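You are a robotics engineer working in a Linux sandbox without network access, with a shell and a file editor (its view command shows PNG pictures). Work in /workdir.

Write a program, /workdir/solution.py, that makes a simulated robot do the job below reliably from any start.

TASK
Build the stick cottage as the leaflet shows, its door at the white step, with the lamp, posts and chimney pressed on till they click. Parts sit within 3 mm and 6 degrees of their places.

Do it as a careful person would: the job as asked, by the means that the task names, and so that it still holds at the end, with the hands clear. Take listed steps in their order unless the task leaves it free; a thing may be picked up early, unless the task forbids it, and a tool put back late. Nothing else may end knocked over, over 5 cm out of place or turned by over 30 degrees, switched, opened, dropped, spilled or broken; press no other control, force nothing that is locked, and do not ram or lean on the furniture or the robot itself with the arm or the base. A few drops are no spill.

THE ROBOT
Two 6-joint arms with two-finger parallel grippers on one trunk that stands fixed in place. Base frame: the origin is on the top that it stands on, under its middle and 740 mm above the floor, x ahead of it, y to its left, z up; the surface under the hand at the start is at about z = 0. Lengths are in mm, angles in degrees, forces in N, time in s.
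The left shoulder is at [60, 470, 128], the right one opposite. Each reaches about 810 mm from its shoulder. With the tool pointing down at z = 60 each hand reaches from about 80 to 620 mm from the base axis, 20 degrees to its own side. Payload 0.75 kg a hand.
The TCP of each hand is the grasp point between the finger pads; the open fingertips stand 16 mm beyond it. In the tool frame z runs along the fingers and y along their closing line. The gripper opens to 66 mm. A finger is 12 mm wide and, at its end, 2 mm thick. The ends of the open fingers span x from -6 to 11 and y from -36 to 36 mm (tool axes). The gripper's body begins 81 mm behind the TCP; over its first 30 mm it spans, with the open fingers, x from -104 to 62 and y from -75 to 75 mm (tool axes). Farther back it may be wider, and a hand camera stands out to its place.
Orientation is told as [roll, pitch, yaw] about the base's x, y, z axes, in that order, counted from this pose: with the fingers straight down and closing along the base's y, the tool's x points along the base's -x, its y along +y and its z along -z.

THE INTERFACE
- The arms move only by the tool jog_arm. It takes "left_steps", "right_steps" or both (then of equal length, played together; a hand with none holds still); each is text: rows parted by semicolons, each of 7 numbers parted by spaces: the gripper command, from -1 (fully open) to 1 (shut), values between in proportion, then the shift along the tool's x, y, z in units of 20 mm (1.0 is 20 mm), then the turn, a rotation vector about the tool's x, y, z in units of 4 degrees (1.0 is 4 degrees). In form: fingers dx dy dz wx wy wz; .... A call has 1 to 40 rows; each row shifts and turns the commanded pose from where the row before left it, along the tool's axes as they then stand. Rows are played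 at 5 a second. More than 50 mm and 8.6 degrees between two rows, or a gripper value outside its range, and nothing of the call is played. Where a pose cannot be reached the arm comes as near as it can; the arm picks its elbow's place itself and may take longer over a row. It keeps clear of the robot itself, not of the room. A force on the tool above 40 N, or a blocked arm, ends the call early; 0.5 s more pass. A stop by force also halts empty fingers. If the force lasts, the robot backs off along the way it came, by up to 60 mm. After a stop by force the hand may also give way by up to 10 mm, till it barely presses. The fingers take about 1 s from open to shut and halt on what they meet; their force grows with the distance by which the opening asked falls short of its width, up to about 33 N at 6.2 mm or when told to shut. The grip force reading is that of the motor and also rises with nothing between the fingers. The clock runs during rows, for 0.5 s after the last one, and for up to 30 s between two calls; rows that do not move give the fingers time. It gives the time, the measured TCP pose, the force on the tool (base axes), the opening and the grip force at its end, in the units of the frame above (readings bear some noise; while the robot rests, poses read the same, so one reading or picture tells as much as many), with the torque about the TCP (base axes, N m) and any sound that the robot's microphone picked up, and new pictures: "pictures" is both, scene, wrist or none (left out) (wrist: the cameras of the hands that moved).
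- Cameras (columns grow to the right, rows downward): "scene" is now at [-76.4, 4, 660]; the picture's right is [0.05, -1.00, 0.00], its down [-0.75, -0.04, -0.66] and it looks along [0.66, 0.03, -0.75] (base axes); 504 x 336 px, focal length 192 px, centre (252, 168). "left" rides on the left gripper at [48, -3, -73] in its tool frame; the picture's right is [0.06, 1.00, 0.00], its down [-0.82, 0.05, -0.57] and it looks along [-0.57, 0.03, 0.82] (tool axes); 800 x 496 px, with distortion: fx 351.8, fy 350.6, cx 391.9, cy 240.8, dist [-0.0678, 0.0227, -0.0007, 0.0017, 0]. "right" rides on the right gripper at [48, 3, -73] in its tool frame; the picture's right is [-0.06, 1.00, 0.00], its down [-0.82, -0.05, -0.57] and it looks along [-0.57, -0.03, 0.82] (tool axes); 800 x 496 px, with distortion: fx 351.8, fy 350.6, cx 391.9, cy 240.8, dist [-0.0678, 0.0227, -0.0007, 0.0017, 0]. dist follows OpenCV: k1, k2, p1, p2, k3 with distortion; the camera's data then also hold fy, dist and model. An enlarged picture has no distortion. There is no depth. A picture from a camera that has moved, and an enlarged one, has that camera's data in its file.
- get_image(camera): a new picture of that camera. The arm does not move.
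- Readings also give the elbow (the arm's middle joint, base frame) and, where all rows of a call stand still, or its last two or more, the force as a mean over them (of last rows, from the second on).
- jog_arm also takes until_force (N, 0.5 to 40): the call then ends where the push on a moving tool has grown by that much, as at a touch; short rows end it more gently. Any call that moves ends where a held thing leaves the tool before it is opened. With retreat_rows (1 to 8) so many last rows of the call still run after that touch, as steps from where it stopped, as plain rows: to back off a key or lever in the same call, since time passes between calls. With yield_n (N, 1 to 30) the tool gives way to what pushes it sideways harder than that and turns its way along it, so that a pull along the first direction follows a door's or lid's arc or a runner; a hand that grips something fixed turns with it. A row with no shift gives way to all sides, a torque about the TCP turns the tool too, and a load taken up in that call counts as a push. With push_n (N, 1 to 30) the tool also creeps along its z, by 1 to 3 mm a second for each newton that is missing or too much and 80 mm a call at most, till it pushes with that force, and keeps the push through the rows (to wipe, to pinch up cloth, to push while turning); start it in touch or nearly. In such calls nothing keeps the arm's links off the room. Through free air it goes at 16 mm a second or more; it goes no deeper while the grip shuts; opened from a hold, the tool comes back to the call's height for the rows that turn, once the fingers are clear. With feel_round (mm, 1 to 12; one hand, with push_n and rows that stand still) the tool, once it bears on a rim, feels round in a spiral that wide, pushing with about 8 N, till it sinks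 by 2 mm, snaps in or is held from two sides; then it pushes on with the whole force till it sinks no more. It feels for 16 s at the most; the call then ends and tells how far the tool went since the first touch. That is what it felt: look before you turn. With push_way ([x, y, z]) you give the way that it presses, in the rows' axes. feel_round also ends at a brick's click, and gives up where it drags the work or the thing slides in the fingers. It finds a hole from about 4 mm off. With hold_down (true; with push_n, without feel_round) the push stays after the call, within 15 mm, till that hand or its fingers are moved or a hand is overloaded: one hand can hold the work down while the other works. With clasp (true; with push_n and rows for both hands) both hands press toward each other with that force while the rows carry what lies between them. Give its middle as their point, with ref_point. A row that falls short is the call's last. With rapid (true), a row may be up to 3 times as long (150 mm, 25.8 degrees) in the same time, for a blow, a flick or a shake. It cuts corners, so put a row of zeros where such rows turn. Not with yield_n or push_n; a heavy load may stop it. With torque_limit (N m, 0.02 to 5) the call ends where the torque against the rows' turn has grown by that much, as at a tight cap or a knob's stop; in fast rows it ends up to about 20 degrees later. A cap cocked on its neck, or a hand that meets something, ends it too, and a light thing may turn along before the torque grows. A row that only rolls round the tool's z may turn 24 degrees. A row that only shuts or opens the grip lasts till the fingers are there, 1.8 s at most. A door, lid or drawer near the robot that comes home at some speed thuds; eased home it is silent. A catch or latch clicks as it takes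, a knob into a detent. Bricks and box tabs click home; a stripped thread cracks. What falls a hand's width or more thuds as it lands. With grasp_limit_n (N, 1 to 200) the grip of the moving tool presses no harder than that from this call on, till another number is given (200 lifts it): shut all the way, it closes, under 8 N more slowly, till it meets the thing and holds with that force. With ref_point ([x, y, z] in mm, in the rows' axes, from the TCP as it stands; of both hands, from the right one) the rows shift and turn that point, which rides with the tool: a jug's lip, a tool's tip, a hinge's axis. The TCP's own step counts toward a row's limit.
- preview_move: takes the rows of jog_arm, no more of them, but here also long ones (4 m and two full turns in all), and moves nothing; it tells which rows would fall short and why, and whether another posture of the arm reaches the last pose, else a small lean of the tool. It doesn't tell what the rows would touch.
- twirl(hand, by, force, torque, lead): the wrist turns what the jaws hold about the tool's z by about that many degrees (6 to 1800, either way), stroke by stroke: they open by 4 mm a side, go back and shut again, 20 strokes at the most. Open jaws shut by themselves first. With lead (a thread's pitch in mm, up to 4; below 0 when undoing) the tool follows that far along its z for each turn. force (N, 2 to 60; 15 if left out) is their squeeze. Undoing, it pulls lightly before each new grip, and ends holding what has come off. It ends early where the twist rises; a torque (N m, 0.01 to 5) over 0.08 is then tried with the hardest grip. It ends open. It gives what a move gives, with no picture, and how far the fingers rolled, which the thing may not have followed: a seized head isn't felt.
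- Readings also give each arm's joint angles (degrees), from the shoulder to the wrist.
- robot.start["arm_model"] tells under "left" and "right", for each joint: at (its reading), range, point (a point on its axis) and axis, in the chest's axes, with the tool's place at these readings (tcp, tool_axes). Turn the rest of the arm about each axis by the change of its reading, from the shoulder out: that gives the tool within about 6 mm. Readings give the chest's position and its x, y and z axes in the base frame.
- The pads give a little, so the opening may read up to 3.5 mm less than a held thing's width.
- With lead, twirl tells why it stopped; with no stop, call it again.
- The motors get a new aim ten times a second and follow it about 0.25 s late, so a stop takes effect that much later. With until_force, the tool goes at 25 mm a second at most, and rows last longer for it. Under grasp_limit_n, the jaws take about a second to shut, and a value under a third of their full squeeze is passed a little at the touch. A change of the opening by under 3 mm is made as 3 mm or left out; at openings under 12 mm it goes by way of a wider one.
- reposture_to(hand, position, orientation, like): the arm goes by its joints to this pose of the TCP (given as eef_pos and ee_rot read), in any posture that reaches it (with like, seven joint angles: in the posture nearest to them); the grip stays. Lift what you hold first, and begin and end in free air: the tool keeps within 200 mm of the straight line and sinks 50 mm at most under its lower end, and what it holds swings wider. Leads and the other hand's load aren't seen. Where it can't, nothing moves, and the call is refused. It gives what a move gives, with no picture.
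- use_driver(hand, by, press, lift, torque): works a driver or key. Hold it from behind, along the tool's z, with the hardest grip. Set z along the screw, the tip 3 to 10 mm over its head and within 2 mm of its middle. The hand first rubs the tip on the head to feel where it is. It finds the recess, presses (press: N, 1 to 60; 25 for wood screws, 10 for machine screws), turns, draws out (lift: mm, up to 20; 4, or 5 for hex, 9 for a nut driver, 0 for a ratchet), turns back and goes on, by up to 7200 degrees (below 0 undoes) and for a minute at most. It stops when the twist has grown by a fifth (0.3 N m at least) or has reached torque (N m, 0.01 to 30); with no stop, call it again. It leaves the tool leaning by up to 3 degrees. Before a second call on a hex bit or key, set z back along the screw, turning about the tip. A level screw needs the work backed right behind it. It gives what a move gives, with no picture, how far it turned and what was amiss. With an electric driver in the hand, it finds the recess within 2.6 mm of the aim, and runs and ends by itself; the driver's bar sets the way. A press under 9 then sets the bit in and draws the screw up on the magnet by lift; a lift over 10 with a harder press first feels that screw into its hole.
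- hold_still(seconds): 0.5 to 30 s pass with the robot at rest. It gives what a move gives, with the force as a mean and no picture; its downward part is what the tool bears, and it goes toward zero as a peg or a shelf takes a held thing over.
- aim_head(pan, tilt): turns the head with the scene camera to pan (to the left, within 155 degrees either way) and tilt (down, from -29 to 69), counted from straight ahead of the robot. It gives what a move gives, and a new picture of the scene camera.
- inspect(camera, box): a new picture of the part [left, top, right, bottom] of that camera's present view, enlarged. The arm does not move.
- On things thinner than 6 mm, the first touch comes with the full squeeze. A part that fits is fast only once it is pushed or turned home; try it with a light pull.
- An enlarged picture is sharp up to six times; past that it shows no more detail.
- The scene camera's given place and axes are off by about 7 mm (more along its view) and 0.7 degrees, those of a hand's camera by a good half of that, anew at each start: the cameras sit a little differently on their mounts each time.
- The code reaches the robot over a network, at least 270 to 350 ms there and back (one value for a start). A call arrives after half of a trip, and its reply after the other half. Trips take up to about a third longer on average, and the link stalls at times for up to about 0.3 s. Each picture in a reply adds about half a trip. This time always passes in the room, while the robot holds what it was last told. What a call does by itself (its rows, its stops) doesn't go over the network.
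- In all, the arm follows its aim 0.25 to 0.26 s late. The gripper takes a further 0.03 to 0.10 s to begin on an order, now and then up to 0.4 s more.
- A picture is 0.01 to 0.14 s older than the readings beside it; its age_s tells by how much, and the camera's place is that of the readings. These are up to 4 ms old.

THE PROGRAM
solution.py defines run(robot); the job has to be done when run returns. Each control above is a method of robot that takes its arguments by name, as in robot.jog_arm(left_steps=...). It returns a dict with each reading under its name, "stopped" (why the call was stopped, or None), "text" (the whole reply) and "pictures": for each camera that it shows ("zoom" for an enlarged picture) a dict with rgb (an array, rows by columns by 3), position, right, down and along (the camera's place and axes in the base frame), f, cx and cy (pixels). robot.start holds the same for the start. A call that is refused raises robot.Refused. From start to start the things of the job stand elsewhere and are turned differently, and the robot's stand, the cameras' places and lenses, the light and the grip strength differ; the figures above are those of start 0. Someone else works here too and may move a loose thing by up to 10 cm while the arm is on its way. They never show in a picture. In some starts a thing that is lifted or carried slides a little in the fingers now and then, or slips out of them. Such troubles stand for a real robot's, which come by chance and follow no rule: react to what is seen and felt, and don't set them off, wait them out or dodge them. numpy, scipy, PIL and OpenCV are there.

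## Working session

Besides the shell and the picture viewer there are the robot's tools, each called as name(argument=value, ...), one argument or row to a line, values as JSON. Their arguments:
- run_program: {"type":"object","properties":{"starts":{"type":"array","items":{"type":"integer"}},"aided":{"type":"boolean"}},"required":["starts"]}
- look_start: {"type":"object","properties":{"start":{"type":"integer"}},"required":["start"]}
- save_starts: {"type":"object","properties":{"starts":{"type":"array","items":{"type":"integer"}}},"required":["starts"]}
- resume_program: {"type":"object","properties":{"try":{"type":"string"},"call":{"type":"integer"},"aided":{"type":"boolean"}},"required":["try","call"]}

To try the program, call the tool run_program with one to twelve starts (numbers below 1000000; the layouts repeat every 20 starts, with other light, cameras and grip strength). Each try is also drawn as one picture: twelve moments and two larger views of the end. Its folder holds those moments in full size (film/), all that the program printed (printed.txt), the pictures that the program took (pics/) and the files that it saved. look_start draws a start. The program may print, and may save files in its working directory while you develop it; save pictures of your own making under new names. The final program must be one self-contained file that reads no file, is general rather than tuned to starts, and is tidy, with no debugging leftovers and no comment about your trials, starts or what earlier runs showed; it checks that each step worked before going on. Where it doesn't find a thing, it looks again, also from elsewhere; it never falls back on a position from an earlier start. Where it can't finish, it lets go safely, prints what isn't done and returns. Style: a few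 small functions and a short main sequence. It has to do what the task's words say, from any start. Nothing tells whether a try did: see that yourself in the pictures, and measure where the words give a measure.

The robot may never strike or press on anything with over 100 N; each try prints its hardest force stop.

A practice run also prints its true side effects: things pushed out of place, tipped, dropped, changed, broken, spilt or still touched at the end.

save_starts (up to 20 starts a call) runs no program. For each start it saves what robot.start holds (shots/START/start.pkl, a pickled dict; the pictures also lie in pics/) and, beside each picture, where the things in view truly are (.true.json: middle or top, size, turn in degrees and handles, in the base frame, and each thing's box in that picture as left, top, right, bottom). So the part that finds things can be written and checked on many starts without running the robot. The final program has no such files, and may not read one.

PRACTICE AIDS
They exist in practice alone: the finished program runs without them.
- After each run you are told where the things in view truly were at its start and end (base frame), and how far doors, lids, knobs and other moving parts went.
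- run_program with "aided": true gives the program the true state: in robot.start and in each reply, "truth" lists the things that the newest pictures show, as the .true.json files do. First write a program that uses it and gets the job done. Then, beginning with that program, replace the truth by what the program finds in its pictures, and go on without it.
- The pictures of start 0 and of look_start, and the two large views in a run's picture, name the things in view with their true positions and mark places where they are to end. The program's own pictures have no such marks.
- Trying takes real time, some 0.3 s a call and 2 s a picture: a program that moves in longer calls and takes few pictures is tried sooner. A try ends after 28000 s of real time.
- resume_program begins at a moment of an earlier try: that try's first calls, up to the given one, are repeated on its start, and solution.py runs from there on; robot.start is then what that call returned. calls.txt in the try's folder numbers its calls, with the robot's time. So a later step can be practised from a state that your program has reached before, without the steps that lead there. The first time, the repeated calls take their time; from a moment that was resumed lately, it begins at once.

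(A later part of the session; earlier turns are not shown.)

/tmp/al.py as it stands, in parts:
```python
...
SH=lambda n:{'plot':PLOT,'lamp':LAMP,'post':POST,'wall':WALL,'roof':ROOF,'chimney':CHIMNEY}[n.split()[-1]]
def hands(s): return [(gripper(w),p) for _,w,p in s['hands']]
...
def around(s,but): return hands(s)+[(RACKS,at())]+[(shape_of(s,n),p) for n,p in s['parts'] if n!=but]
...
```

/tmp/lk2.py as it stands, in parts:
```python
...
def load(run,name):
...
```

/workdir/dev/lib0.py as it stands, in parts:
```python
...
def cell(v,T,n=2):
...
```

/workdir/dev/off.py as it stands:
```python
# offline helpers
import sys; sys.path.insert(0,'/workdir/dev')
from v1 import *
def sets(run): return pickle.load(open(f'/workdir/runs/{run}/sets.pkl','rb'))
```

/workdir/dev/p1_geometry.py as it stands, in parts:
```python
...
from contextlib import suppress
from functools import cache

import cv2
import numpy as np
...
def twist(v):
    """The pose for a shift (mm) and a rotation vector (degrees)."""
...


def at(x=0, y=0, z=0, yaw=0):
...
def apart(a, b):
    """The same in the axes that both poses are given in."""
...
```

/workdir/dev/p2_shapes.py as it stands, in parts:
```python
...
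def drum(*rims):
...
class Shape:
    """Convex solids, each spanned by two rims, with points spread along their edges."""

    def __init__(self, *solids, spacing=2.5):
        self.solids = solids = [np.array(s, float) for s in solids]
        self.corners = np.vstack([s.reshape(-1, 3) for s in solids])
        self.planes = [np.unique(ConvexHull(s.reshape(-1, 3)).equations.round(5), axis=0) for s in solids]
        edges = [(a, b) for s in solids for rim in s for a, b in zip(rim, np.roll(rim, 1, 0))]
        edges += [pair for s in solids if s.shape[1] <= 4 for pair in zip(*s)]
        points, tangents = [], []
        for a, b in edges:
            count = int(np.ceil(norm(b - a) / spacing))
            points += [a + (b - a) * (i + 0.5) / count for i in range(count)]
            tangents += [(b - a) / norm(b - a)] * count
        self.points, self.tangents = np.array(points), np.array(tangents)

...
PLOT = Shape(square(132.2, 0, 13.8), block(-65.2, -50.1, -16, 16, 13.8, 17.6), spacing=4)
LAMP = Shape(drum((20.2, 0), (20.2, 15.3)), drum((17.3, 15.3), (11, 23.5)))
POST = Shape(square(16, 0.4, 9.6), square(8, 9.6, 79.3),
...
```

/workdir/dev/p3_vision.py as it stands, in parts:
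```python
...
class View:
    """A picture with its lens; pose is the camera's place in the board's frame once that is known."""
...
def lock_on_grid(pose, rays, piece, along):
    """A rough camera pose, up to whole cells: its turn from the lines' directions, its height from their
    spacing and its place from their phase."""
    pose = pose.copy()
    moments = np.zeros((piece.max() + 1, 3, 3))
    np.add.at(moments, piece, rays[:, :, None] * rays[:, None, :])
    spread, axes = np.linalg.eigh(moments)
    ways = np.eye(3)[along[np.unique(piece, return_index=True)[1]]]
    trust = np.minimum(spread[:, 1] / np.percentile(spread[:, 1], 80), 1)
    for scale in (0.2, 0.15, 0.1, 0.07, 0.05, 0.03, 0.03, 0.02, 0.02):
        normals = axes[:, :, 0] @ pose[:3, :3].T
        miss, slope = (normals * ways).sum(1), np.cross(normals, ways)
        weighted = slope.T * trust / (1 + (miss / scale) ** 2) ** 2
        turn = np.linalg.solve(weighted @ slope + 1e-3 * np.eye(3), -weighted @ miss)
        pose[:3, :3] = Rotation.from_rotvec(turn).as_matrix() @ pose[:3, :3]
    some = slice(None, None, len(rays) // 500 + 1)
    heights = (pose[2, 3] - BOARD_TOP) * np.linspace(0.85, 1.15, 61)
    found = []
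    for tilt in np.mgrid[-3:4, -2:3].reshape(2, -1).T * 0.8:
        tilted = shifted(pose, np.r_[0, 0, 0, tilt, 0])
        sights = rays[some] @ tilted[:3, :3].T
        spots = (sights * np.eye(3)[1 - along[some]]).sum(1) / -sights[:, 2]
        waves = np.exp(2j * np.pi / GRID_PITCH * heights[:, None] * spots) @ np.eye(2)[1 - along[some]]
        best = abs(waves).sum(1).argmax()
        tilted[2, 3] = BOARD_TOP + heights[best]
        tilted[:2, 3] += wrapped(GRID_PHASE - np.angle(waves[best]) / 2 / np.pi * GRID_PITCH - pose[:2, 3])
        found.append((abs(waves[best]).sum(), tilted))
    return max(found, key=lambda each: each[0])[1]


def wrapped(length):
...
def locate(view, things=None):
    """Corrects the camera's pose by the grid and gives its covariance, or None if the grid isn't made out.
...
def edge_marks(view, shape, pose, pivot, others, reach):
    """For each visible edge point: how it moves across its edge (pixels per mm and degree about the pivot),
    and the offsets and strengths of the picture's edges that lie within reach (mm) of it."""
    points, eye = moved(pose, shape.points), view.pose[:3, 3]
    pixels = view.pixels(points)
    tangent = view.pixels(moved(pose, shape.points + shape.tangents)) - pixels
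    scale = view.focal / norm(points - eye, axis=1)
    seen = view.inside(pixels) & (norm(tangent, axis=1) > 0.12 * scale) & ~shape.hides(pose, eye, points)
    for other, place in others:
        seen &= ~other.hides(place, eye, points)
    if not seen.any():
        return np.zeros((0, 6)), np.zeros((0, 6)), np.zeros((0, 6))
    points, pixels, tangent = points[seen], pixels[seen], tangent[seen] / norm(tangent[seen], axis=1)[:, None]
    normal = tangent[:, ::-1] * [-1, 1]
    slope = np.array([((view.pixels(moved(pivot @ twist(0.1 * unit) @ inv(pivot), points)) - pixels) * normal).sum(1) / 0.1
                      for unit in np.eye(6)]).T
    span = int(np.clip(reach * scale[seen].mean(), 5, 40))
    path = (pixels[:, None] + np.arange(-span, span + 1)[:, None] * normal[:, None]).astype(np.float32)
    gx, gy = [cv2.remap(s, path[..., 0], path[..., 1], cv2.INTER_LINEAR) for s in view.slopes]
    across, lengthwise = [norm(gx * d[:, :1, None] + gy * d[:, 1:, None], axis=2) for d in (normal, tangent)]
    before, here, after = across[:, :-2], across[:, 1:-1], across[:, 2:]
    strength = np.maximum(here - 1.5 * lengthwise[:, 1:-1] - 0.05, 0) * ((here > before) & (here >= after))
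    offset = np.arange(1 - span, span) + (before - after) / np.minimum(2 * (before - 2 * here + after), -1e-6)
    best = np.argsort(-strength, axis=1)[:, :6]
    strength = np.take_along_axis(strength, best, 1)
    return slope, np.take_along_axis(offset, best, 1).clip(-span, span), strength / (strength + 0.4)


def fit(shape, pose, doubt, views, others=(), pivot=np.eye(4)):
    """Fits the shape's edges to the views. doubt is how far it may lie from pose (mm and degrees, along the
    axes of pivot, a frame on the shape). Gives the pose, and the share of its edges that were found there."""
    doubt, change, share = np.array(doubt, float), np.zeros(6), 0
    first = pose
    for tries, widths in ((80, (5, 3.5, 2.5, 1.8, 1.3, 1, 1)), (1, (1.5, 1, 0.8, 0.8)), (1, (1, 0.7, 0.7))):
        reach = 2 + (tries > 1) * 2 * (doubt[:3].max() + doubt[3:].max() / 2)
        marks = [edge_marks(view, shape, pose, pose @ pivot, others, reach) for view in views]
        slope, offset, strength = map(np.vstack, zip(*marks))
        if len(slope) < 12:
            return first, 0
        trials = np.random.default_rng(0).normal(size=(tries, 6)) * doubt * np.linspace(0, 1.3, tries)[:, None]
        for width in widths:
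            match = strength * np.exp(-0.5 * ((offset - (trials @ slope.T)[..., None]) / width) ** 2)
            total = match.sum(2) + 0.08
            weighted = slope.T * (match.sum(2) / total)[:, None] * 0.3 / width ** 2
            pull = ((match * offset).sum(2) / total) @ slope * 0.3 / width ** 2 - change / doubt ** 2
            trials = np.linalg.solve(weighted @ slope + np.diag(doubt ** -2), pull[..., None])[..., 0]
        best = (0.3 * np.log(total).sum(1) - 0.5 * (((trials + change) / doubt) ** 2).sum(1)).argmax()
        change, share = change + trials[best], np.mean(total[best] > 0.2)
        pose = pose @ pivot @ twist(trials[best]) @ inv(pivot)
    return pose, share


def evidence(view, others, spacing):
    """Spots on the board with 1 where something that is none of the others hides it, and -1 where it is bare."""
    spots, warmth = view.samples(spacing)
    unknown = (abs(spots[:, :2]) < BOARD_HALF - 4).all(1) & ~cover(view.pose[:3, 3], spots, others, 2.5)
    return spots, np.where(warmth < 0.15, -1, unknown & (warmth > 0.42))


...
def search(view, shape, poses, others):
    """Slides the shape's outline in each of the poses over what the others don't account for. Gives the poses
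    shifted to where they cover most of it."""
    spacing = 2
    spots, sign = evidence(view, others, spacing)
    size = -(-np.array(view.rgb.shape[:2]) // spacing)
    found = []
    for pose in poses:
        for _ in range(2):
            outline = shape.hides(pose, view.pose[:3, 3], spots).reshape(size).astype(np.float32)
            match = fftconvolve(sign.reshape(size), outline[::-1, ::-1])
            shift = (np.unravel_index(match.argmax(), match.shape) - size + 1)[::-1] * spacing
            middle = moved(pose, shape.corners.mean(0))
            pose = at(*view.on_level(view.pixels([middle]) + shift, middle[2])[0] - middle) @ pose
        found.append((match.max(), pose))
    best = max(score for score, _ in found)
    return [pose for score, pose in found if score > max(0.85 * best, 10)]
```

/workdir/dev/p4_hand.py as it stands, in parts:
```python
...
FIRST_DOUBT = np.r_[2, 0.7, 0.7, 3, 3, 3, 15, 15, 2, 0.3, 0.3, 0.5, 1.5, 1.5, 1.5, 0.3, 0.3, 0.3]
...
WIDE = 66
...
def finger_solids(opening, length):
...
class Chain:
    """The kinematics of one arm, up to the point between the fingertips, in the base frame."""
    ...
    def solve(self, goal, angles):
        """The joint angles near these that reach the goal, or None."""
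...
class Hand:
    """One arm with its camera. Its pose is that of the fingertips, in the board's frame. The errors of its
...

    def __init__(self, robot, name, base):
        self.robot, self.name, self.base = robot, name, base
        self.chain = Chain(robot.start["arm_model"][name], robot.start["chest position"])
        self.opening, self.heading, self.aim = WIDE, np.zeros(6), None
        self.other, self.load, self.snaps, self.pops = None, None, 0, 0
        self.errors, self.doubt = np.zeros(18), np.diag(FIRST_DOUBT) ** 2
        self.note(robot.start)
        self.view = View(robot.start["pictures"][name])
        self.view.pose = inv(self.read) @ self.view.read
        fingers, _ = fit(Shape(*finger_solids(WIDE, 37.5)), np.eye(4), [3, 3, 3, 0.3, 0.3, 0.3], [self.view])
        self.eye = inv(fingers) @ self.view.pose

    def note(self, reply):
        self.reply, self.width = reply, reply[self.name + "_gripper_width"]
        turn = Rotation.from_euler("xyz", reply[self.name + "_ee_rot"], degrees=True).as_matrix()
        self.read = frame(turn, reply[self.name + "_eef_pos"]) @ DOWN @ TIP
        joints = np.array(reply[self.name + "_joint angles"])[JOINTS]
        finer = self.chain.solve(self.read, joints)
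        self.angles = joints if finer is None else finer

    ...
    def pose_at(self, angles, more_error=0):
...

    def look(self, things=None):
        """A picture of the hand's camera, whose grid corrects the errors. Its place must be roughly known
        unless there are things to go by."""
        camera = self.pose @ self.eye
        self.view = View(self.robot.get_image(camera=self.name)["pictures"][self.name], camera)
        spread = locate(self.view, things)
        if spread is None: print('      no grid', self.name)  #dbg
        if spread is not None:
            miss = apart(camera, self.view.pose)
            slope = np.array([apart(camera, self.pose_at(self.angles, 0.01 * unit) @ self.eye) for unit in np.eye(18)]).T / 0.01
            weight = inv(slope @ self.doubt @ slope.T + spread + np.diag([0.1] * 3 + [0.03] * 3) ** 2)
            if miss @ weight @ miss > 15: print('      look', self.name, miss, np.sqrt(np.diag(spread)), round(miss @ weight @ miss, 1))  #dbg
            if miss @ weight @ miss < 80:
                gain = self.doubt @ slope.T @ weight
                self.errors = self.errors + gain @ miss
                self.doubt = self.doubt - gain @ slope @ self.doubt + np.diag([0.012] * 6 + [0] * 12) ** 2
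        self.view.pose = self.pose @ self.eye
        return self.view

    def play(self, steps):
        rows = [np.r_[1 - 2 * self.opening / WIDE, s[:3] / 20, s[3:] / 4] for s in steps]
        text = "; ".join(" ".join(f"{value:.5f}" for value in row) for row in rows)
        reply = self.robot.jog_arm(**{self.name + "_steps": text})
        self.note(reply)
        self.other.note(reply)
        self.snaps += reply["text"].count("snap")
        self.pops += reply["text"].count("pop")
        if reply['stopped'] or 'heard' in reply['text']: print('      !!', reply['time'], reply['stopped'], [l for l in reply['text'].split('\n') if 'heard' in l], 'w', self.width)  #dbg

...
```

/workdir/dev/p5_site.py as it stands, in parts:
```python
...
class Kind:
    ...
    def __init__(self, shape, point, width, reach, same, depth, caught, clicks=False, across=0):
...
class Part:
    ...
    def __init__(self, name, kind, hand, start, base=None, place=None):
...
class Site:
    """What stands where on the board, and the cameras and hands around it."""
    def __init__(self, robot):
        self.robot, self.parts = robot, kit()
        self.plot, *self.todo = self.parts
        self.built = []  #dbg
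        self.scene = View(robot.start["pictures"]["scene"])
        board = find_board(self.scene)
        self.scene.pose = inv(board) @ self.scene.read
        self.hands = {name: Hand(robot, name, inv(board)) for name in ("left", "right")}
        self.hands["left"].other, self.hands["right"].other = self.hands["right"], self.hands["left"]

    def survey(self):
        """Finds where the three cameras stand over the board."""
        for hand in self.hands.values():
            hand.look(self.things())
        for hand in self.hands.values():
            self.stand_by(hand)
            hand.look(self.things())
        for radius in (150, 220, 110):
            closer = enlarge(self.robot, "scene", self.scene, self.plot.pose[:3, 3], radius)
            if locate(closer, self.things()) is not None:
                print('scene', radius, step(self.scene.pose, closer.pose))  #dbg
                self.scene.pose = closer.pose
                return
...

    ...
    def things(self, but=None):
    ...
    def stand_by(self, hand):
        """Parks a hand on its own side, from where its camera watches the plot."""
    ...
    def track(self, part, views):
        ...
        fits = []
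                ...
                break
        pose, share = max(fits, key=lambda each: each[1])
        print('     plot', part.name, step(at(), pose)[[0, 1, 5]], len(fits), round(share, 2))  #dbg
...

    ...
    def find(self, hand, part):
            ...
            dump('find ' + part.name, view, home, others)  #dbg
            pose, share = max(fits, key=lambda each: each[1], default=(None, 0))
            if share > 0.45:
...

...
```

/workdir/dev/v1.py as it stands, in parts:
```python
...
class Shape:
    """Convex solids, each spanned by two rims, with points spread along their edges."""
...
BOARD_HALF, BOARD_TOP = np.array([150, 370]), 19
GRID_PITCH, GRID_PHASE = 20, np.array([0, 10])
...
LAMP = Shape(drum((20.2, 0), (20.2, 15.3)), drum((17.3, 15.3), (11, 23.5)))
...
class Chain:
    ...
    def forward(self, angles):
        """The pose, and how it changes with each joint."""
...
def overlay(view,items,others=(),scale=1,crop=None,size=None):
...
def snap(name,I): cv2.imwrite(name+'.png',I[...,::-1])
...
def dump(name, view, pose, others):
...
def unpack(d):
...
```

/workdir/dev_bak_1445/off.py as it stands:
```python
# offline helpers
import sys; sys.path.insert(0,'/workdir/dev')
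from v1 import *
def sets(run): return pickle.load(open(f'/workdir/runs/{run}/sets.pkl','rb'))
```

```bash
cd /workdir; cp -r dev dev_bak_1615; python3 - <<'E'
import re
p='dev/p4_hand.py'; s=open(p).read()
old=s[s.index('    def __init__(self, robot, name, base):'):s.index('    def note(self, reply):')]
new='''    def __init__(self, robot, name, base, landmarks):
        self.robot, self.name, self.base, self.landmarks = robot, name, base, landmarks
        self.chain = Chain(robot.start["arm_model"][name], robot.start["chest position"])
        self.opening, self.heading, self.aim = WIDE, np.zeros(6), None
        self.other, self.load, self.snaps, self.pops = None, None, 0, 0
        self.errors, self.doubt, self.sightings = np.zeros(18), np.diag(FIRST_DOUBT ** 2), []
        self.note(robot.start)
        self.view = View(robot.start["pictures"][name])
        self.view.pose = inv(self.read) @ self.view.read
        shape = Shape(*finger_solids(WIDE, 37.5))
        fingers, _ = best(fit(shape, at(*shift), [3, 3, 3, 0.3, 0.3, 0.3], [self.view]) for shift in product((-5, 0, 5), repeat=3))
        self.eye = inv(fingers) @ self.view.pose

'''
s=s.replace(old,new)
old=s[s.index('    def look(self, things=None):'):s.index('    def play(self, steps):')]
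new='''    def look(self):
        """A picture of the hand's camera. While its place may be half a cell off, the landmarks tell the cell."""
        camera = self.pose @ self.eye
        slope = np.array([apart(camera, self.pose_at(self.angles, 0.01 * unit) @ self.eye) for unit in np.eye(18)]).T / 0.01
        unsure = np.diag(slope @ self.doubt @ slope.T)[:2].max() > 2 ** 2
        self.view = View(self.robot.get_image(camera=self.name)["pictures"][self.name], camera)
        spread = locate(self.view, self.landmarks() if unsure else None)
        if spread is None: print('      no grid', self.name)  #dbg
        if spread is not None:
            miss, seen = apart(camera, self.view.pose), self.view.pose  #dbg
            self.sightings.insert(0, (self.angles, self.view.pose, slope, inv(spread + np.diag([0.1] * 3 + [0.03] * 3) ** 2)))
            self.learn()
            if unsure or norm(miss[:3]) > 1.5: print('      look', self.name, unsure, miss, apart(self.pose @ self.eye, seen))  #dbg
        self.view.pose = self.pose @ self.eye
        return self.view

    def learn(self):
        """Fits the errors to the camera's places so far. Old ones count for less, and odd ones for little."""
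        for _ in range(6):
            normal, pull = np.diag(FIRST_DOUBT ** -2), -self.errors / FIRST_DOUBT ** 2
            for age, (angles, seen, slope, weight) in enumerate(self.sightings):
                miss = apart(self.pose_at(angles) @ self.eye, seen)
                weighted = slope.T @ weight / (1 + miss @ weight @ miss / 30) / (1 + age)
                normal, pull = normal + weighted @ slope, pull + weighted @ miss
            self.doubt = inv(normal)
            self.errors = self.errors + self.doubt @ pull
            if pull @ self.doubt @ pull < 1:
                break

'''
s=s.replace(old,new)
open(p,'w').write(s)
p='dev/p1_geometry.py'; s=open(p).read()
s=s.replace('from functools import cache\n','from functools import cache\nfrom itertools import product\n')
open(p,'w').write(s)
p='dev/p3_vision.py'; s=open(p).read()
s=s.replace('''def evidence(view''','''def best(fits):
    """The fit that found the largest share of its edges."""
    return max(fits, key=lambda each: each[1], default=(None, 0))


def evidence(view''')
s=s.replace('''        best = (0.3 * np.log(total).sum(1) - 0.5 * (((trials + change) / doubt) ** 2).sum(1)).argmax()
        change, share = change + trials[best], np.mean(total[best] > 0.2)
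        pose = pose @ pivot @ twist(trials[best]) @ inv(pivot)''','''        winner = (0.3 * np.log(total).sum(1) - 0.5 * (((trials + change) / doubt) ** 2).sum(1)).argmax()
        change, share = change + trials[winner], np.mean(total[winner] > 0.2)
        pose = pose @ pivot @ twist(trials[winner]) @ inv(pivot)''')
s=s.replace('''    best = np.argsort(-strength, axis=1)[:, :6]
    strength = np.take_along_axis(strength, best, 1)
    return slope, np.take_along_axis(offset, best, 1)''','''    strongest = np.argsort(-strength, axis=1)[:, :6]
    strength = np.take_along_axis(strength, strongest, 1)
    return slope, np.take_along_axis(offset, strongest, 1)''')
s=s.replace('''        best = abs(waves).sum(1).argmax()
        tilted[2, 3] = BOARD_TOP + heights[best]
        tilted[:2, 3] += wrapped(GRID_PHASE - np.angle(waves[best]) / 2 / np.pi * GRID_PITCH - pose[:2, 3])
        found.append((abs(waves[best]).sum(), tilted))
    return max(found, key=lambda each: each[0])[1]''','''        peak = abs(waves).sum(1).argmax()
        tilted[2, 3] = BOARD_TOP + heights[peak]
        tilted[:2, 3] += wrapped(GRID_PHASE - np.angle(waves[peak]) / 2 / np.pi * GRID_PITCH - pose[:2, 3])
        found.append((tilted, abs(waves[peak]).sum()))
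    return best(found)[0]''')
s=s.replace('''        found.append((match.max(), pose))
    best = max(score for score, _ in found)
    return [pose for score, pose in found if score > max(0.85 * best, 10)]''','''        found.append((pose, match.max()))
    return [pose for pose, score in found if score > max(0.85 * best(found)[1], 10)]''')
s=s.replace('"""The fit that found the largest share of its edges."""','"""Of poses with their scores, the pair that scores highest."""')
open(p,'w').write(s)
p='dev/p5_site.py'; s=open(p).read()
s=s.replace('Hand(robot, name, inv(board))','Hand(robot, name, inv(board), self.things)')
s=s.replace('''        for hand in self.hands.values():
            hand.look(self.things())
        for hand in self.hands.values():
            self.stand_by(hand)
            hand.look(self.things())
''','''        for hand in self.hands.values():
            hand.look()
        for hand in self.hands.values():
            self.stand_by(hand)
''')
s=s.replace('max(fits, key=lambda each: each[1], default=(None, 0))','best(fits)').replace('max(fits, key=lambda each: each[1])','best(fits)')
open(p,'w').write(s)
p='dev/p6_job.py'; s=open(p).read()
s=s.replace('max(fits, key=lambda each: each[1])','best(fits)')
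open(p,'w').write(s)
E
./mk; cat > /tmp/lk.py <<'E'
exec(open('/workdir/dev/off.py').read())
import json,glob,os,time
from PIL import Image
for run in sys.argv[1:]:
    st=pickle.load(open(f"/workdir/shots/{run.split('start')[1]}/start.pkl",'rb'))
    class R:
        start=st
        @staticmethod
        def get_image(camera): return {'pictures':{camera:R.pic}}
    site=Site(R); out={}
    for name,h in site.hands.items():
        mount=inv(h.read)@h.view.read; t=0
        for f in sorted(glob.glob(f'/workdir/runs/{run}/pics/*_{name}.json'))[1:]:
            pic=json.load(open(f))
            if 'dist' not in pic or not any(pic['dist']): continue
            pic['rgb']=np.array(Image.open(f[:-4]+'png').convert('RGB')); R.pic=pic
            a=h.chain.solve(View(pic).read@inv(mount),h.angles)
            if a is None: continue
            h.angles=a; t0=time.time(); h.look(); t=time.time()-t0
        out[name]=dict(rows=h.sightings[::-1],base=h.base,eye=h.eye,chain=h.chain.__dict__,errors=h.errors)
        print(run,name,len(h.sightings),h.errors,round(t,2))
    pickle.dump(out,open(f'/tmp/looks_{run}.pkl','wb'))
E
(./py /tmp/lk.py 040_start7 040_start8 040_start9 040_start10 > /tmp/a.txt &  ./py /tmp/lk.py 040_start11 036_start1 036_start2 036_start6 > /tmp/b.txt; wait); cat /tmp/a.txt /tmp/b.txt | cut -c1-200
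```

```text
      look left True [ 6.67  9.75  6.14 -1.69  3.21  1.39] [ 0.08  0.02  0.01 -0.    0.01  0.  ]
      look left True [ 3.04  0.03 -2.44 -0.49  0.58 -0.11] [ 0.02  0.07 -0.07 -0.02  0.   -0.01]
      look left False [-1.57  0.28 -0.2   0.1  -0.12 -0.15] [-0.03 -0.01 -0.01  0.   -0.   -0.01]
040_start7 left 46 [-1.1  -0.27 -0.02  3.77  0.66  1.59  6.69  5.45  0.91 -0.27  0.23 -0.01  1.14  0.67  0.1   0.03 -0.33 -0.02] 0.1
      look right True [ 5.89 -2.71  3.58  0.05  2.06  1.12] [ 0.1  -0.01  0.02  0.    0.02  0.  ]
      look right True [-0.25  0.46 -0.92  0.26  0.06  0.12] [ 0.01 -0.03 -0.03  0.01 -0.    0.01]
      look right True [-0.55  0.78  1.76  0.08  0.15  0.12] [ 0.    0.01  0.03 -0.    0.   -0.01]
040_start7 right 40 [-0.56 -0.33 -0.15  1.29  1.66 -1.58  5.58  3.37  0.21  0.14  0.45  0.    0.37 -0.3   0.44  0.07 -0.2  -0.02] 0.1
      look left True [-4.2  -1.43  1.92 -2.19  1.7   1.3 ] [ 0.02  0.01  0.   -0.    0.    0.  ]
      look left True [-1.85  1.24 -0.25 -0.64 -0.18  0.27] [-0.01  0.09 -0.07 -0.03 -0.01 -0.01]
040_start8 left 46 [-0.69  0.12 -0.09  3.08 -1.1   1.57 -3.88  2.72  0.79 -0.12 -0.22  0.07  0.41 -1.14 -0.2  -0.17 -0.21 -0.01] 0.1
      look right True [ 1.22 -6.5   0.32 -3.75  0.51  4.37] [ 0.08  0.01  0.03 -0.    0.02  0.  ]
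      look right True [-0.74  1.04  0.45 -0.29 -0.19  0.21] [ 0.01  0.01  0.01 -0.   -0.    0.01]
      look right True [ 2.03 -0.08  0.97  0.02  0.45 -0.11] [-0.    0.01  0.03  0.    0.01 -0.02]
040_start8 right 41 [ 0.6  -0.18 -0.33 -2.77  2.81 -3.81  2.    0.54 -2.67 -0.21  0.29  0.05 -0.55  0.38  0.95 -0.08  0.2  -0.04] 0.1
      look left True [ 5.42  0.64  4.31 -0.59  4.31  1.84] [ 0.04  0.    0.01 -0.    0.01  0.  ]
      look left True [-0.53  0.52 -1.92 -0.92 -0.12  0.24] [-0.01  0.06 -0.07 -0.02 -0.    0.  ]
040_start9 left 50 [-1.88  0.15  0.18  4.11  2.46  0.39  9.62 -5.2   1.86 -0.23 -0.29  0.07  1.31  0.02 -0.47 -0.18 -0.31 -0.  ] 0.12
      look right True [ 5.68 -8.78  1.36  0.05  1.92  1.16] [ 0.06 -0.01  0.01  0.    0.01  0.  ]
      look right True [ 1.68 -0.61  0.1   0.28  0.19 -0.12] [ 0.01 -0.01 -0.01  0.    0.   -0.  ]
      look right True [ 0.39 -0.11 -1.11 -0.15 -0.21 -0.02] [-0.02 -0.02 -0.04  0.01 -0.02  0.01]
040_start9 right 52 [-0.2   0.29 -0.    1.84  1.09 -1.    9.69 -7.94  0.91 -0.04 -0.34  0.14  0.08 -0.34 -0.56  0.02 -0.14 -0.01] 0.11
      look left True [-1.46  4.69 -1.99 -1.57 -2.35  1.03] [-0.03  0.   -0.01 -0.   -0.01  0.  ]
      look left True [-0.43  1.9   0.55  0.33 -0.18 -0.19] [ 0.01  0.06 -0.03 -0.01 -0.   -0.01]
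040_start10 left 48 [-0.21  0.22 -0.61 -1.43 -2.27  0.34 -8.44  8.66 -0.83 -0.06  0.13  0.05  1.22 -1.6   0.03  0.06  0.08  0.  ] 0.11
      look right True [11.39  8.64 -0.96 -3.19 -0.93  6.23] [ 0.08  0.01  0.03 -0.    0.02  0.  ]
      look right True [-1.54  1.09  0.03 -0.04 -0.37  0.01] [-0.01  0.    0.    0.   -0.    0.  ]
      look right True [-0.19 -0.81 -0.01 -0.02  0.02 -0.06] [-0.    0.01  0.01 -0.   -0.   -0.01]
040_start10 right 41 [ 1.46 -0.02 -0.08 -3.17  1.03 -4.65 12.21 11.65 -0.97 -0.16  0.05  0.14 -0.47  0.04  0.73  0.07 -0.01 -0.05] 0.1
      look left True [ 2.98  2.1  -0.8  -0.45 -1.98  0.66] [-0.02  0.   -0.   -0.   -0.    0.  ]
      look left True [ 3.62  1.98 -1.55 -0.37  0.43  0.1 ] [ 0.03  0.07 -0.08 -0.02  0.01  0.01]
040_start11 left 45 [ 0.92 -0.13  0.17 -1.08 -1.51  1.67  6.21  8.29  0.19 -0.1   0.01 -0.16  1.34 -1.49 -0.39 -0.14 -0.21 -0.01] 0.1
      look right True [ 1.48  4.28 -0.12  1.28  0.77  0.7 ] [ 0.01 -0.    0.    0.    0.    0.  ]
      look right True [-2.13 -1.08  0.46  0.24 -0.34 -0.24] [-0.02 -0.    0.01  0.   -0.   -0.  ]
      look right True [ 1.52 -0.75  0.08 -0.26 -0.06 -0.03] [-0.01  0.    0.01 -0.02 -0.   -0.  ]
040_start11 right 11 [-1.1  -0.11  0.45  1.75 -0.57 -1.52  0.53  6.54  0.65 -0.11 -0.24 -0.12 -0.01 -0.39 -0.17  0.06 -0.16 -0.01] 0.07
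      look left True [-5.19  8.7   3.34 -2.28  2.25 -1.28] [ 0.01  0.01  0.   -0.    0.    0.  ]
      look left True [-3.79  1.73 -0.72 -0.75 -0.04  0.18] [-0.    0.1  -0.08 -0.03  0.   -0.  ]
036_start1 left 46 [-0.95  0.09  0.06  3.51 -0.14 -1.78 -3.55  8.43  1.33 -0.13 -0.2   0.04  0.53 -1.33 -0.49 -0.04 -0.36  0.02] 0.11
      look right True [-5.88  3.03 -1.46 -0.81 -1.76  4.18] [-0.04  0.   -0.01 -0.   -0.01  0.  ]
      look right True [-2.7   0.93  0.19  0.27 -0.18 -0.03] [-0.02 -0.    0.    0.   -0.    0.  ]
      look right True [-0.01  0.29  0.2   0.11  0.07  0.07] [ 0.01 -0.01 -0.    0.01  0.01  0.01]
036_start1 right 49 [ 0.63 -0.01 -0.18 -1.9  -0.38 -3.7  -7.36  4.92 -0.91  0.03  0.22 -0.07 -0.99  0.04 -0.01  0.03 -0.21 -0.04] 0.11
      look left True [-1.12  1.1   1.04 -1.92  0.22 -1.21] [ 0.    0.01  0.   -0.    0.   -0.  ]
      look left True [-0.94  2.82  0.2  -0.37 -0.19  0.24] [ 0.    0.08 -0.06 -0.02 -0.   -0.  ]
036_start2 left 48 [ 0.09  0.11 -0.25  1.49 -1.33 -0.7   0.64  6.81  0.13 -0.04 -0.04 -0.04  0.3  -1.99 -0.37 -0.19 -0.15  0.01] 0.11
      look right True [-2.9   3.28 -2.62 -0.66 -1.35  1.24] [-0.1   0.02 -0.03 -0.   -0.02 -0.  ]
      look right True [-1.29 -1.24  0.63  0.32 -0.34 -0.35] [-0.02 -0.02  0.01  0.01 -0.   -0.  ]
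      look right True [ 1.61 -0.56 -0.95 -0.27 -0.31 -0.11] [-0.02 -0.   -0.02 -0.01 -0.02  0.  ]
036_start2 right 41 [-0.35  0.43  0.38 -0.8  -0.91 -1.73 -3.73  4.49  2.58 -0.15 -0.67 -0.06 -0.21  0.32 -0.35  0.05 -0.19 -0.02] 0.11
      look left True [ 3.25 10.81 -1.23  1.44 -1.33 -1.54] [-0.01  0.   -0.    0.   -0.   -0.  ]
      look left True [ 2.27 -0.44 -1.06 -0.11  0.22  0.12] [ 0.   -0.01 -0.01  0.    0.    0.01]
036_start6 left 47 [ 0.41 -0.17  0.43 -1.9   0.41 -1.8   4.89  6.73 -0.14  0.06 -0.01 -0.12  0.8   1.07 -0.26 -0.   -0.14  0.01] 0.11
      look right True [1.08 9.   1.41 0.81 1.06 0.56] [ 0.02  0.01  0.01 -0.    0.   -0.  ]
      look right True [ 0.63 -2.33 -0.4   0.47 -0.12 -0.15] [ 0.01 -0.05 -0.03  0.01  0.    0.  ]
036_start6 right 39 [-0.4   0.18  0.    1.64  0.12 -0.79  4.1   8.53  1.09  0.02 -0.25 -0.04  0.83 -0.43 -0.71  0.03 -0.11 -0.01] 0.08
```

```bash
cd /workdir; cat > /tmp/lk3.py <<'E'
exec(open('/workdir/dev/off.py').read())
RUNS='036_start1 036_start2 036_start6 040_start7 040_start8 040_start9 040_start10 040_start11'.split()
DATA=[]
for run in RUNS:
  for name in('left','right'):
    d=pickle.load(open(f'/tmp/looks_{run}.pkl','rb'))[name]; c=Chain.__new__(Chain); c.__dict__.update(d['chain'])
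    f=lambda a,e:twist(e[6:12])@d['base']@c.forward(a+e[:6])[0]@twist(e[12:])@d['eye']
    e0=d['errors']; L=[]
    for a,p,_,W in d['rows']:
        cam=f(a,e0); A=np.array([apart(cam,f(a,e0+.01*u)) for u in np.eye(18)]).T/.01
        L.append((a,A,apart(cam,p)+A@e0,inv(W)-np.diag([.1]*3+[.03]*3)**2,p[:3,2]))
    DATA.append(L)
def go(fade,R,k):
    pre=[];post=[]
    for L in DATA:
        x=np.zeros(18);S=[]
        for i,(a,A,y,sp,ax) in enumerate(L):
            m=y-A@x; S.insert(0,(A,y,inv(sp+np.diag([R[0]]*3+[R[1]]*3)**2)))
            for it in range(6 if i<4 else 2):
                H=np.diag(FIRST_DOUBT**-2.);g=-x/FIRST_DOUBT**2
                for age,(B,z,W) in enumerate(S):
                    r=z-B@x;w=B.T@W/(1+r@W@r/k)*fade(age);H=H+w@B;g=g+w@r
                x=x+np.linalg.solve(H,g)
            r=y-A@x
            if i>2:
                pre.append(norm(m[:3]+np.cross(np.radians(m[3:]),ax*110)));post.append([norm(r[:3]+np.cross(np.radians(r[3:]),ax*q)) for q in(110,300)])
    return f'pre {np.percentile(pre,[50,90,99,100])} post110 {np.percentile(np.array(post)[:,0],[50,90,99,100])} post300 {np.percentile(np.array(post)[:,1],[50,90,99,100])}'
for n,fade in dict(flat=lambda a:1,inv=lambda a:1/(1+a),inv2=lambda a:1/(1+a)**2,inv15=lambda a:1/(1+a)**1.5).items():
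    for R in((.1,.03),(.05,.01)):
        print(n,R,go(fade,R,30))
E
./py /tmp/lk3.py
```

```text
flat (0.1, 0.03) pre [0.24 0.45 1.29 2.72] post110 [0.19 0.35 0.53 0.72] post300 [0.2  0.36 0.57 0.79]
flat (0.05, 0.01) pre [0.25 0.47 1.36 2.71] post110 [0.19 0.36 0.55 0.76] post300 [0.2  0.37 0.58 0.84]
inv (0.1, 0.03) pre [0.24 0.46 1.18 2.43] post110 [0.12 0.25 0.45 0.56] post300 [0.13 0.24 0.45 0.69]
inv (0.05, 0.01) pre [0.25 0.48 1.25 2.4 ] post110 [0.12 0.26 0.47 0.58] post300 [0.12 0.24 0.48 0.72]
inv2 (0.1, 0.03) pre [0.27 0.6  2.15 2.38] post110 [0.06 0.15 0.38 0.48] post300 [0.06 0.13 0.42 0.65]
inv2 (0.05, 0.01) pre [0.28 0.61 2.05 2.41] post110 [0.06 0.16 0.4  0.53] post300 [0.06 0.14 0.42 0.66]
inv15 (0.1, 0.03) pre [0.26 0.51 1.37 2.33] post110 [0.08 0.19 0.41 0.54] post300 [0.09 0.18 0.44 0.68]
inv15 (0.05, 0.01) pre [0.26 0.51 1.21 2.29] post110 [0.08 0.21 0.46 0.54] post300 [0.08 0.19 0.45 0.7 ]
```

```bash
cd /workdir; cat /tmp/v.py; cat > /tmp/lamp.py <<'E'
exec(open('/tmp/al.py').read().split('for run in')[0])
T=[]
for run in ['040_start7','040_start9']:
  row=[]
  for s in sets(run):
    if s['name']=='lamp' and s['tag'] in('spot','measure'):
      for v in s['views'][:3]:
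        v=unpack(v); O=around(s,'lamp')
        if len(row)<5 and (s['tag']=='spot' or True):
          row.append(overlay(v,[(LAMP,s['pose'])],O,scale=4,crop=12,size=380))
  T.append(np.hstack(row))
snap('/tmp/v',np.vstack(T))
E
./py /tmp/lamp.py
```

```text
exec(open('/workdir/dev/off.py').read())
SH=lambda n:{'plot':PLOT,'lamp':LAMP,'post':POST,'wall':WALL,'roof':ROOF,'chimney':CHIMNEY}[n.split()[-1]]
def hands(s): return [(gripper(w),p) for _,w,p in s['hands']]
run,name=sys.argv[1:3]; idx=[int(i) for i in sys.argv[3].split(',')]; crop=int(sys.argv[4]) if len(sys.argv)>4 else 30
ALL=[s for s in sets(run) if s['name']==name]
print([(i,s['tag']) for i,s in enumerate(ALL)])
rows=[]
for i in idx:
    s=ALL[i]; P=dict(s['parts']); base=(SH(s['base']),P[s['base']])
    I=[cv2.resize(overlay(unpack(v),[(SH(name),s['pose']),base],hands(s)+[(SH(name),s['pose'])],scale=3,crop=crop),(640,640)) for v in s['views']]
    rows.append(np.hstack(I+[np.zeros((640,640,3),np.uint8)]*(3-len(I))))
snap('/tmp/v',np.vstack(rows))Traceback (most recent call last):
  File "/tmp/lamp.py", line 11, in <module>
    T.append(np.hstack(row))
             ~~~~~~~~~^^^^^
    return _nx.concatenate(arrs, 1, dtype=dtype, casting=casting)
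           ~~~~~~~~~~~~~~~^^^^^^^^^^^^^^^^^^^^^^^^^^^^^^^^^^^^^^^
ValueError: all the input array dimensions except for the concatenation axis must match exactly, but along dimension 0, the array at index 0 has size 380 and the array at index 4 has size 253
```

View /tmp/v.png

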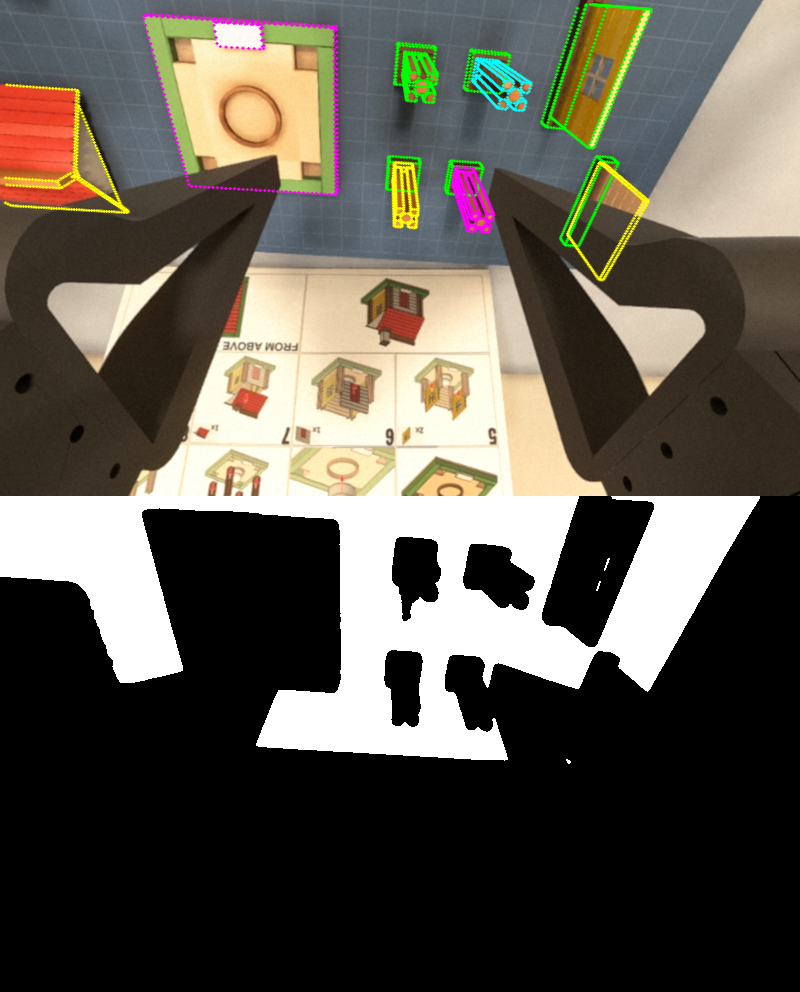

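```bash
cd /workdir; cat > /tmp/lamp.py <<'E'
exec(open('/tmp/al.py').read().split('for run in')[0])
T=[]
for run in ['040_start7','040_start9','040_start10']:
  row=[]
  for s in sets(run):
    if s['name']=='lamp' and s['tag'] in('spot','measure'):
      for v in s['views'][:3]:
        v=unpack(v); O=around(s,'lamp')
        if len(row)<5:
          row.append(cv2.resize(overlay(v,[(LAMP,s['pose'])],O,scale=2,crop=12),(380,380)))
  T.append(np.hstack(row))
snap('/tmp/v',np.vstack(T))
E
./py /tmp/lamp.py
```

```text
(no output)
```

View /tmp/v.png

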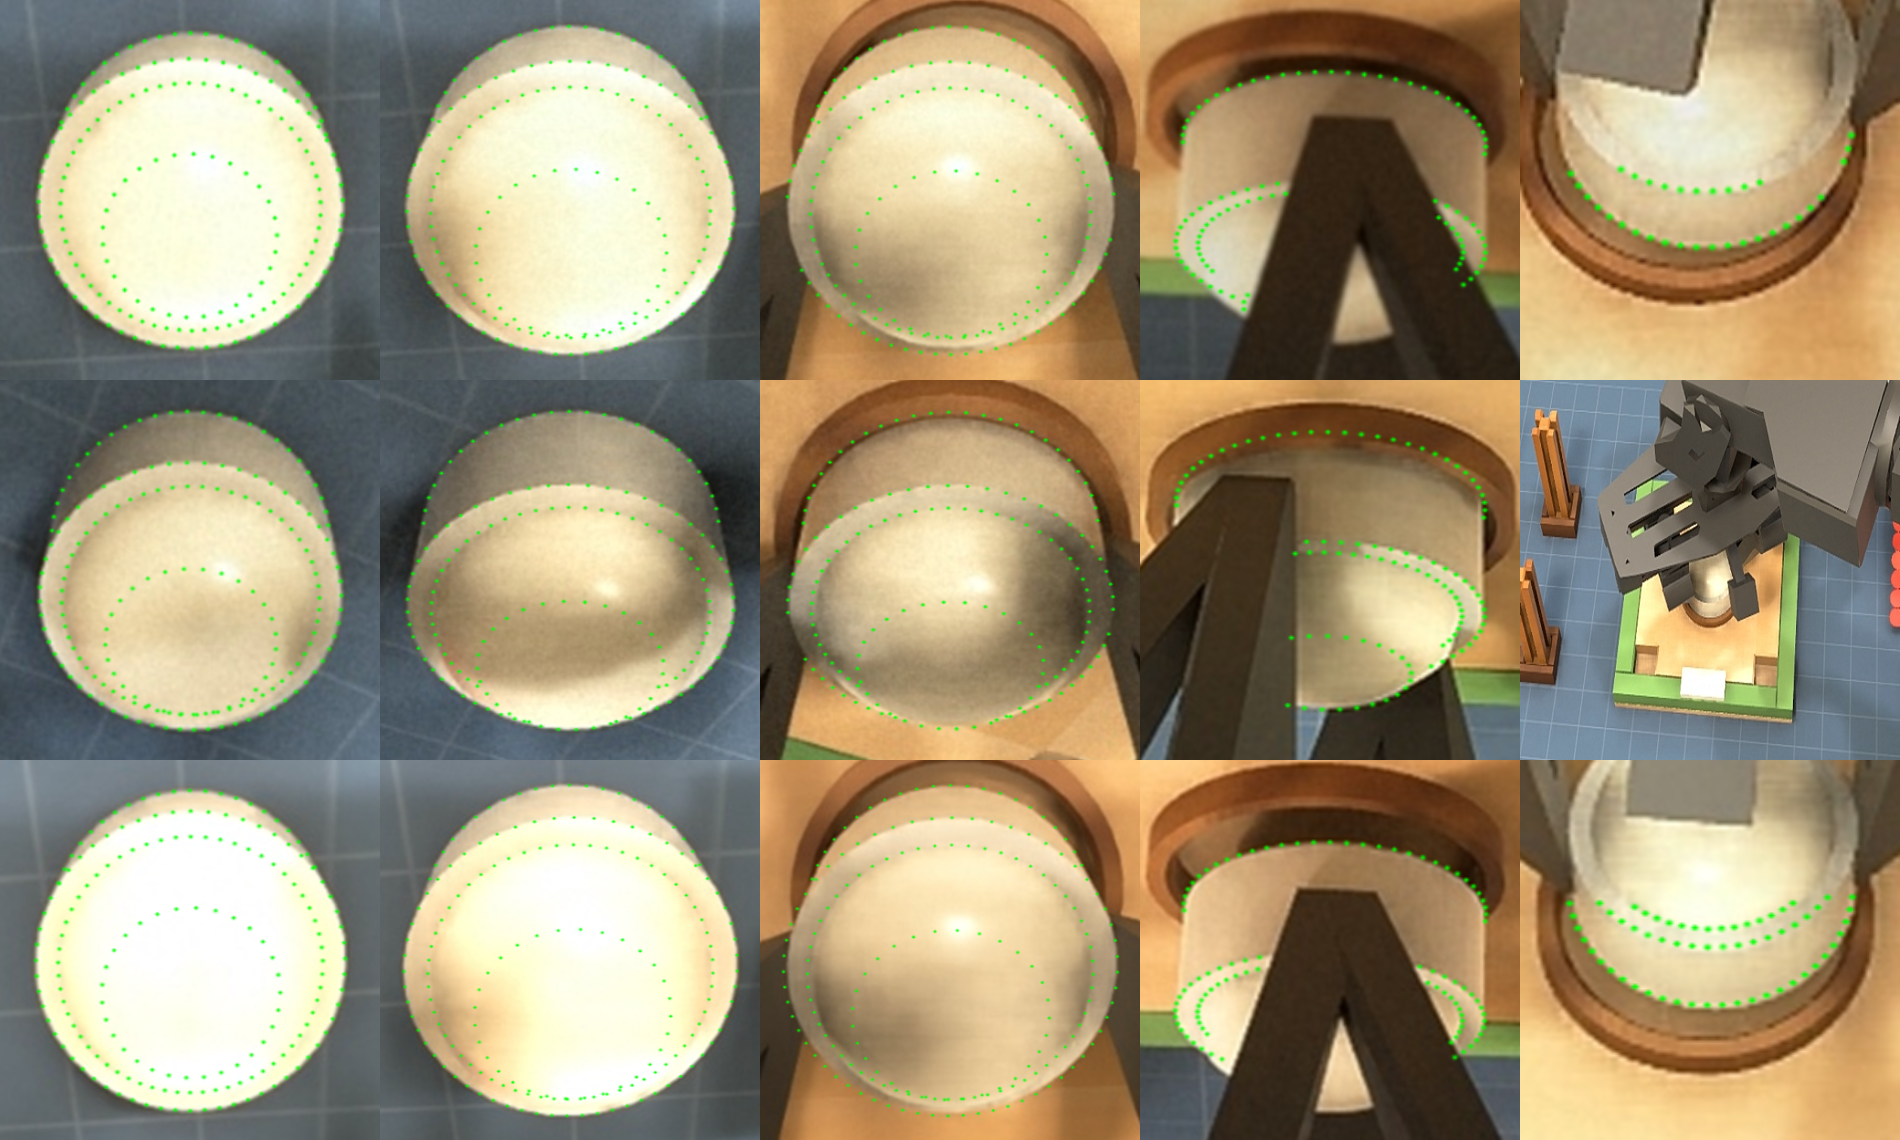

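```bash
cd /workdir; python3 - <<'E'
p='dev/p2_shapes.py'; s=open(p).read()
s=s.replace('''    """Convex solids, each spanned by two rims, with points spread along their edges."""

    def __init__(self, *solids, spacing=2.5):
        self.solids = solids = [np.array(s, float) for s in solids]
        self.corners = np.vstack([s.reshape(-1, 3) for s in solids])
        self.planes = [np.unique(ConvexHull(s.reshape(-1, 3)).equations.round(5), axis=0) for s in solids]
''','''    """Convex solids, each spanned by two rims, with points spread along their edges. Smooth ones show no edges."""

    def __init__(self, *solids, smooth=(), spacing=2.5):
        self.solids = solids = [np.array(s, float) for s in solids]
        hulls = [ConvexHull(np.reshape(s, (-1, 3))) for s in (*solids, *smooth)]
        self.corners = np.vstack([hull.points for hull in hulls])
        self.planes = [np.unique(hull.equations.round(5), axis=0) for hull in hulls]
''')
s=s.replace('LAMP = Shape(drum((20.2, 0), (20.2, 15.3)), drum((17.3, 15.3), (11, 23.5)))','LAMP = Shape(drum((20.2, 0), (20.2, 15.3)), smooth=[drum((17.3, 15.3), (11, 23.5))])')
open(p,'w').write(s)
E
./mk; cat > /tmp/sh.py <<'E'
exec(open('/tmp/al.py').read().split('for run in')[0])
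from collections import defaultdict
D=defaultdict(list); W=defaultdict(list)
rng=np.random.default_rng(0)
for run in sys.argv[1:]:
  for s in sets(run):
    V=[unpack(v) for v in s['views']]; O=around(s,s['name']); k=s['name'].split()[-1]; sh=SH(k)
    p,x=fit(sh,s['pose'],[.5,.5,.5,.5,.5,.5],V,O); D[k,s['tag']].append(x)
    d=rng.normal(size=3)*[1,0,1]; d*=7/norm(d)
    p,x=fit(sh,s['pose']@s['grasp']@at(*d)@inv(s['grasp']),[.5,.5,.5,.5,.5,.5],V,O); W[k,s['tag']].append(x)
for k in sorted(D): print(k,len(D[k]),np.percentile(D[k],[0,10,50,100]),'wrong',np.percentile(W[k],[0,50,90,100]))
E
./py /tmp/sh.py 040_start7 040_start8 040_start9 040_start10 036_start1 036_start2 036_start6
```

```text
('chimney', 'final') 7 [0.49 0.61 0.84 0.86] wrong [0.25 0.32 0.45 0.54]
('chimney', 'in') 12 [0.61 0.65 0.8  0.89] wrong [0.3  0.41 0.5  0.52]
('chimney', 'measure') 27 [0.6  0.63 0.78 0.88] wrong [0.22 0.39 0.48 0.59]
('chimney', 'spot') 14 [0.82 0.85 0.89 0.95] wrong [0.16 0.38 0.52 0.59]
('lamp', 'final') 7 [0.49 0.62 0.75 0.83] wrong [0.18 0.35 0.43 0.44]
('lamp', 'in') 7 [0.6  0.62 0.69 0.81] wrong [0.14 0.3  0.32 0.34]
('lamp', 'measure') 16 [0.73 0.8  0.86 0.94] wrong [0.12 0.29 0.39 0.44]
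('lamp', 'spot') 14 [0.96 0.97 0.99 1.  ] wrong [0.02 0.17 0.41 0.54]
('post', 'final') 28 [0.59 0.67 0.73 0.81] wrong [0.33 0.49 0.65 0.73]
('post', 'in') 28 [0.55 0.64 0.74 0.82] wrong [0.33 0.53 0.69 0.74]
('post', 'measure') 65 [0.58 0.67 0.73 0.85] wrong [0.35 0.49 0.67 0.77]
('post', 'spot') 56 [0.64 0.69 0.79 0.87] wrong [0.24 0.48 0.64 0.82]
('roof', 'final') 7 [0.59 0.66 0.81 0.84] wrong [0.35 0.51 0.58 0.61]
('roof', 'in') 7 [0.54 0.61 0.77 0.82] wrong [0.26 0.37 0.58 0.67]
('roof', 'measure') 15 [0.53 0.61 0.78 0.82] wrong [0.22 0.49 0.59 0.65]
('roof', 'spot') 14 [0.85 0.87 0.9  0.94] wrong [0.41 0.51 0.63 0.68]
('wall', 'final') 28 [0.74 0.83 0.93 0.98] wrong [0.44 0.72 0.88 0.9 ]
('wall', 'in') 28 [0.69 0.79 0.84 0.89] wrong [0.46 0.59 0.67 0.72]
('wall', 'measure') 60 [0.61 0.75 0.84 0.9 ] wrong [0.27 0.49 0.61 0.71]
('wall', 'spot') 56 [0.81 0.86 0.99 1.  ] wrong [0.58 0.81 0.96 1.  ]
```

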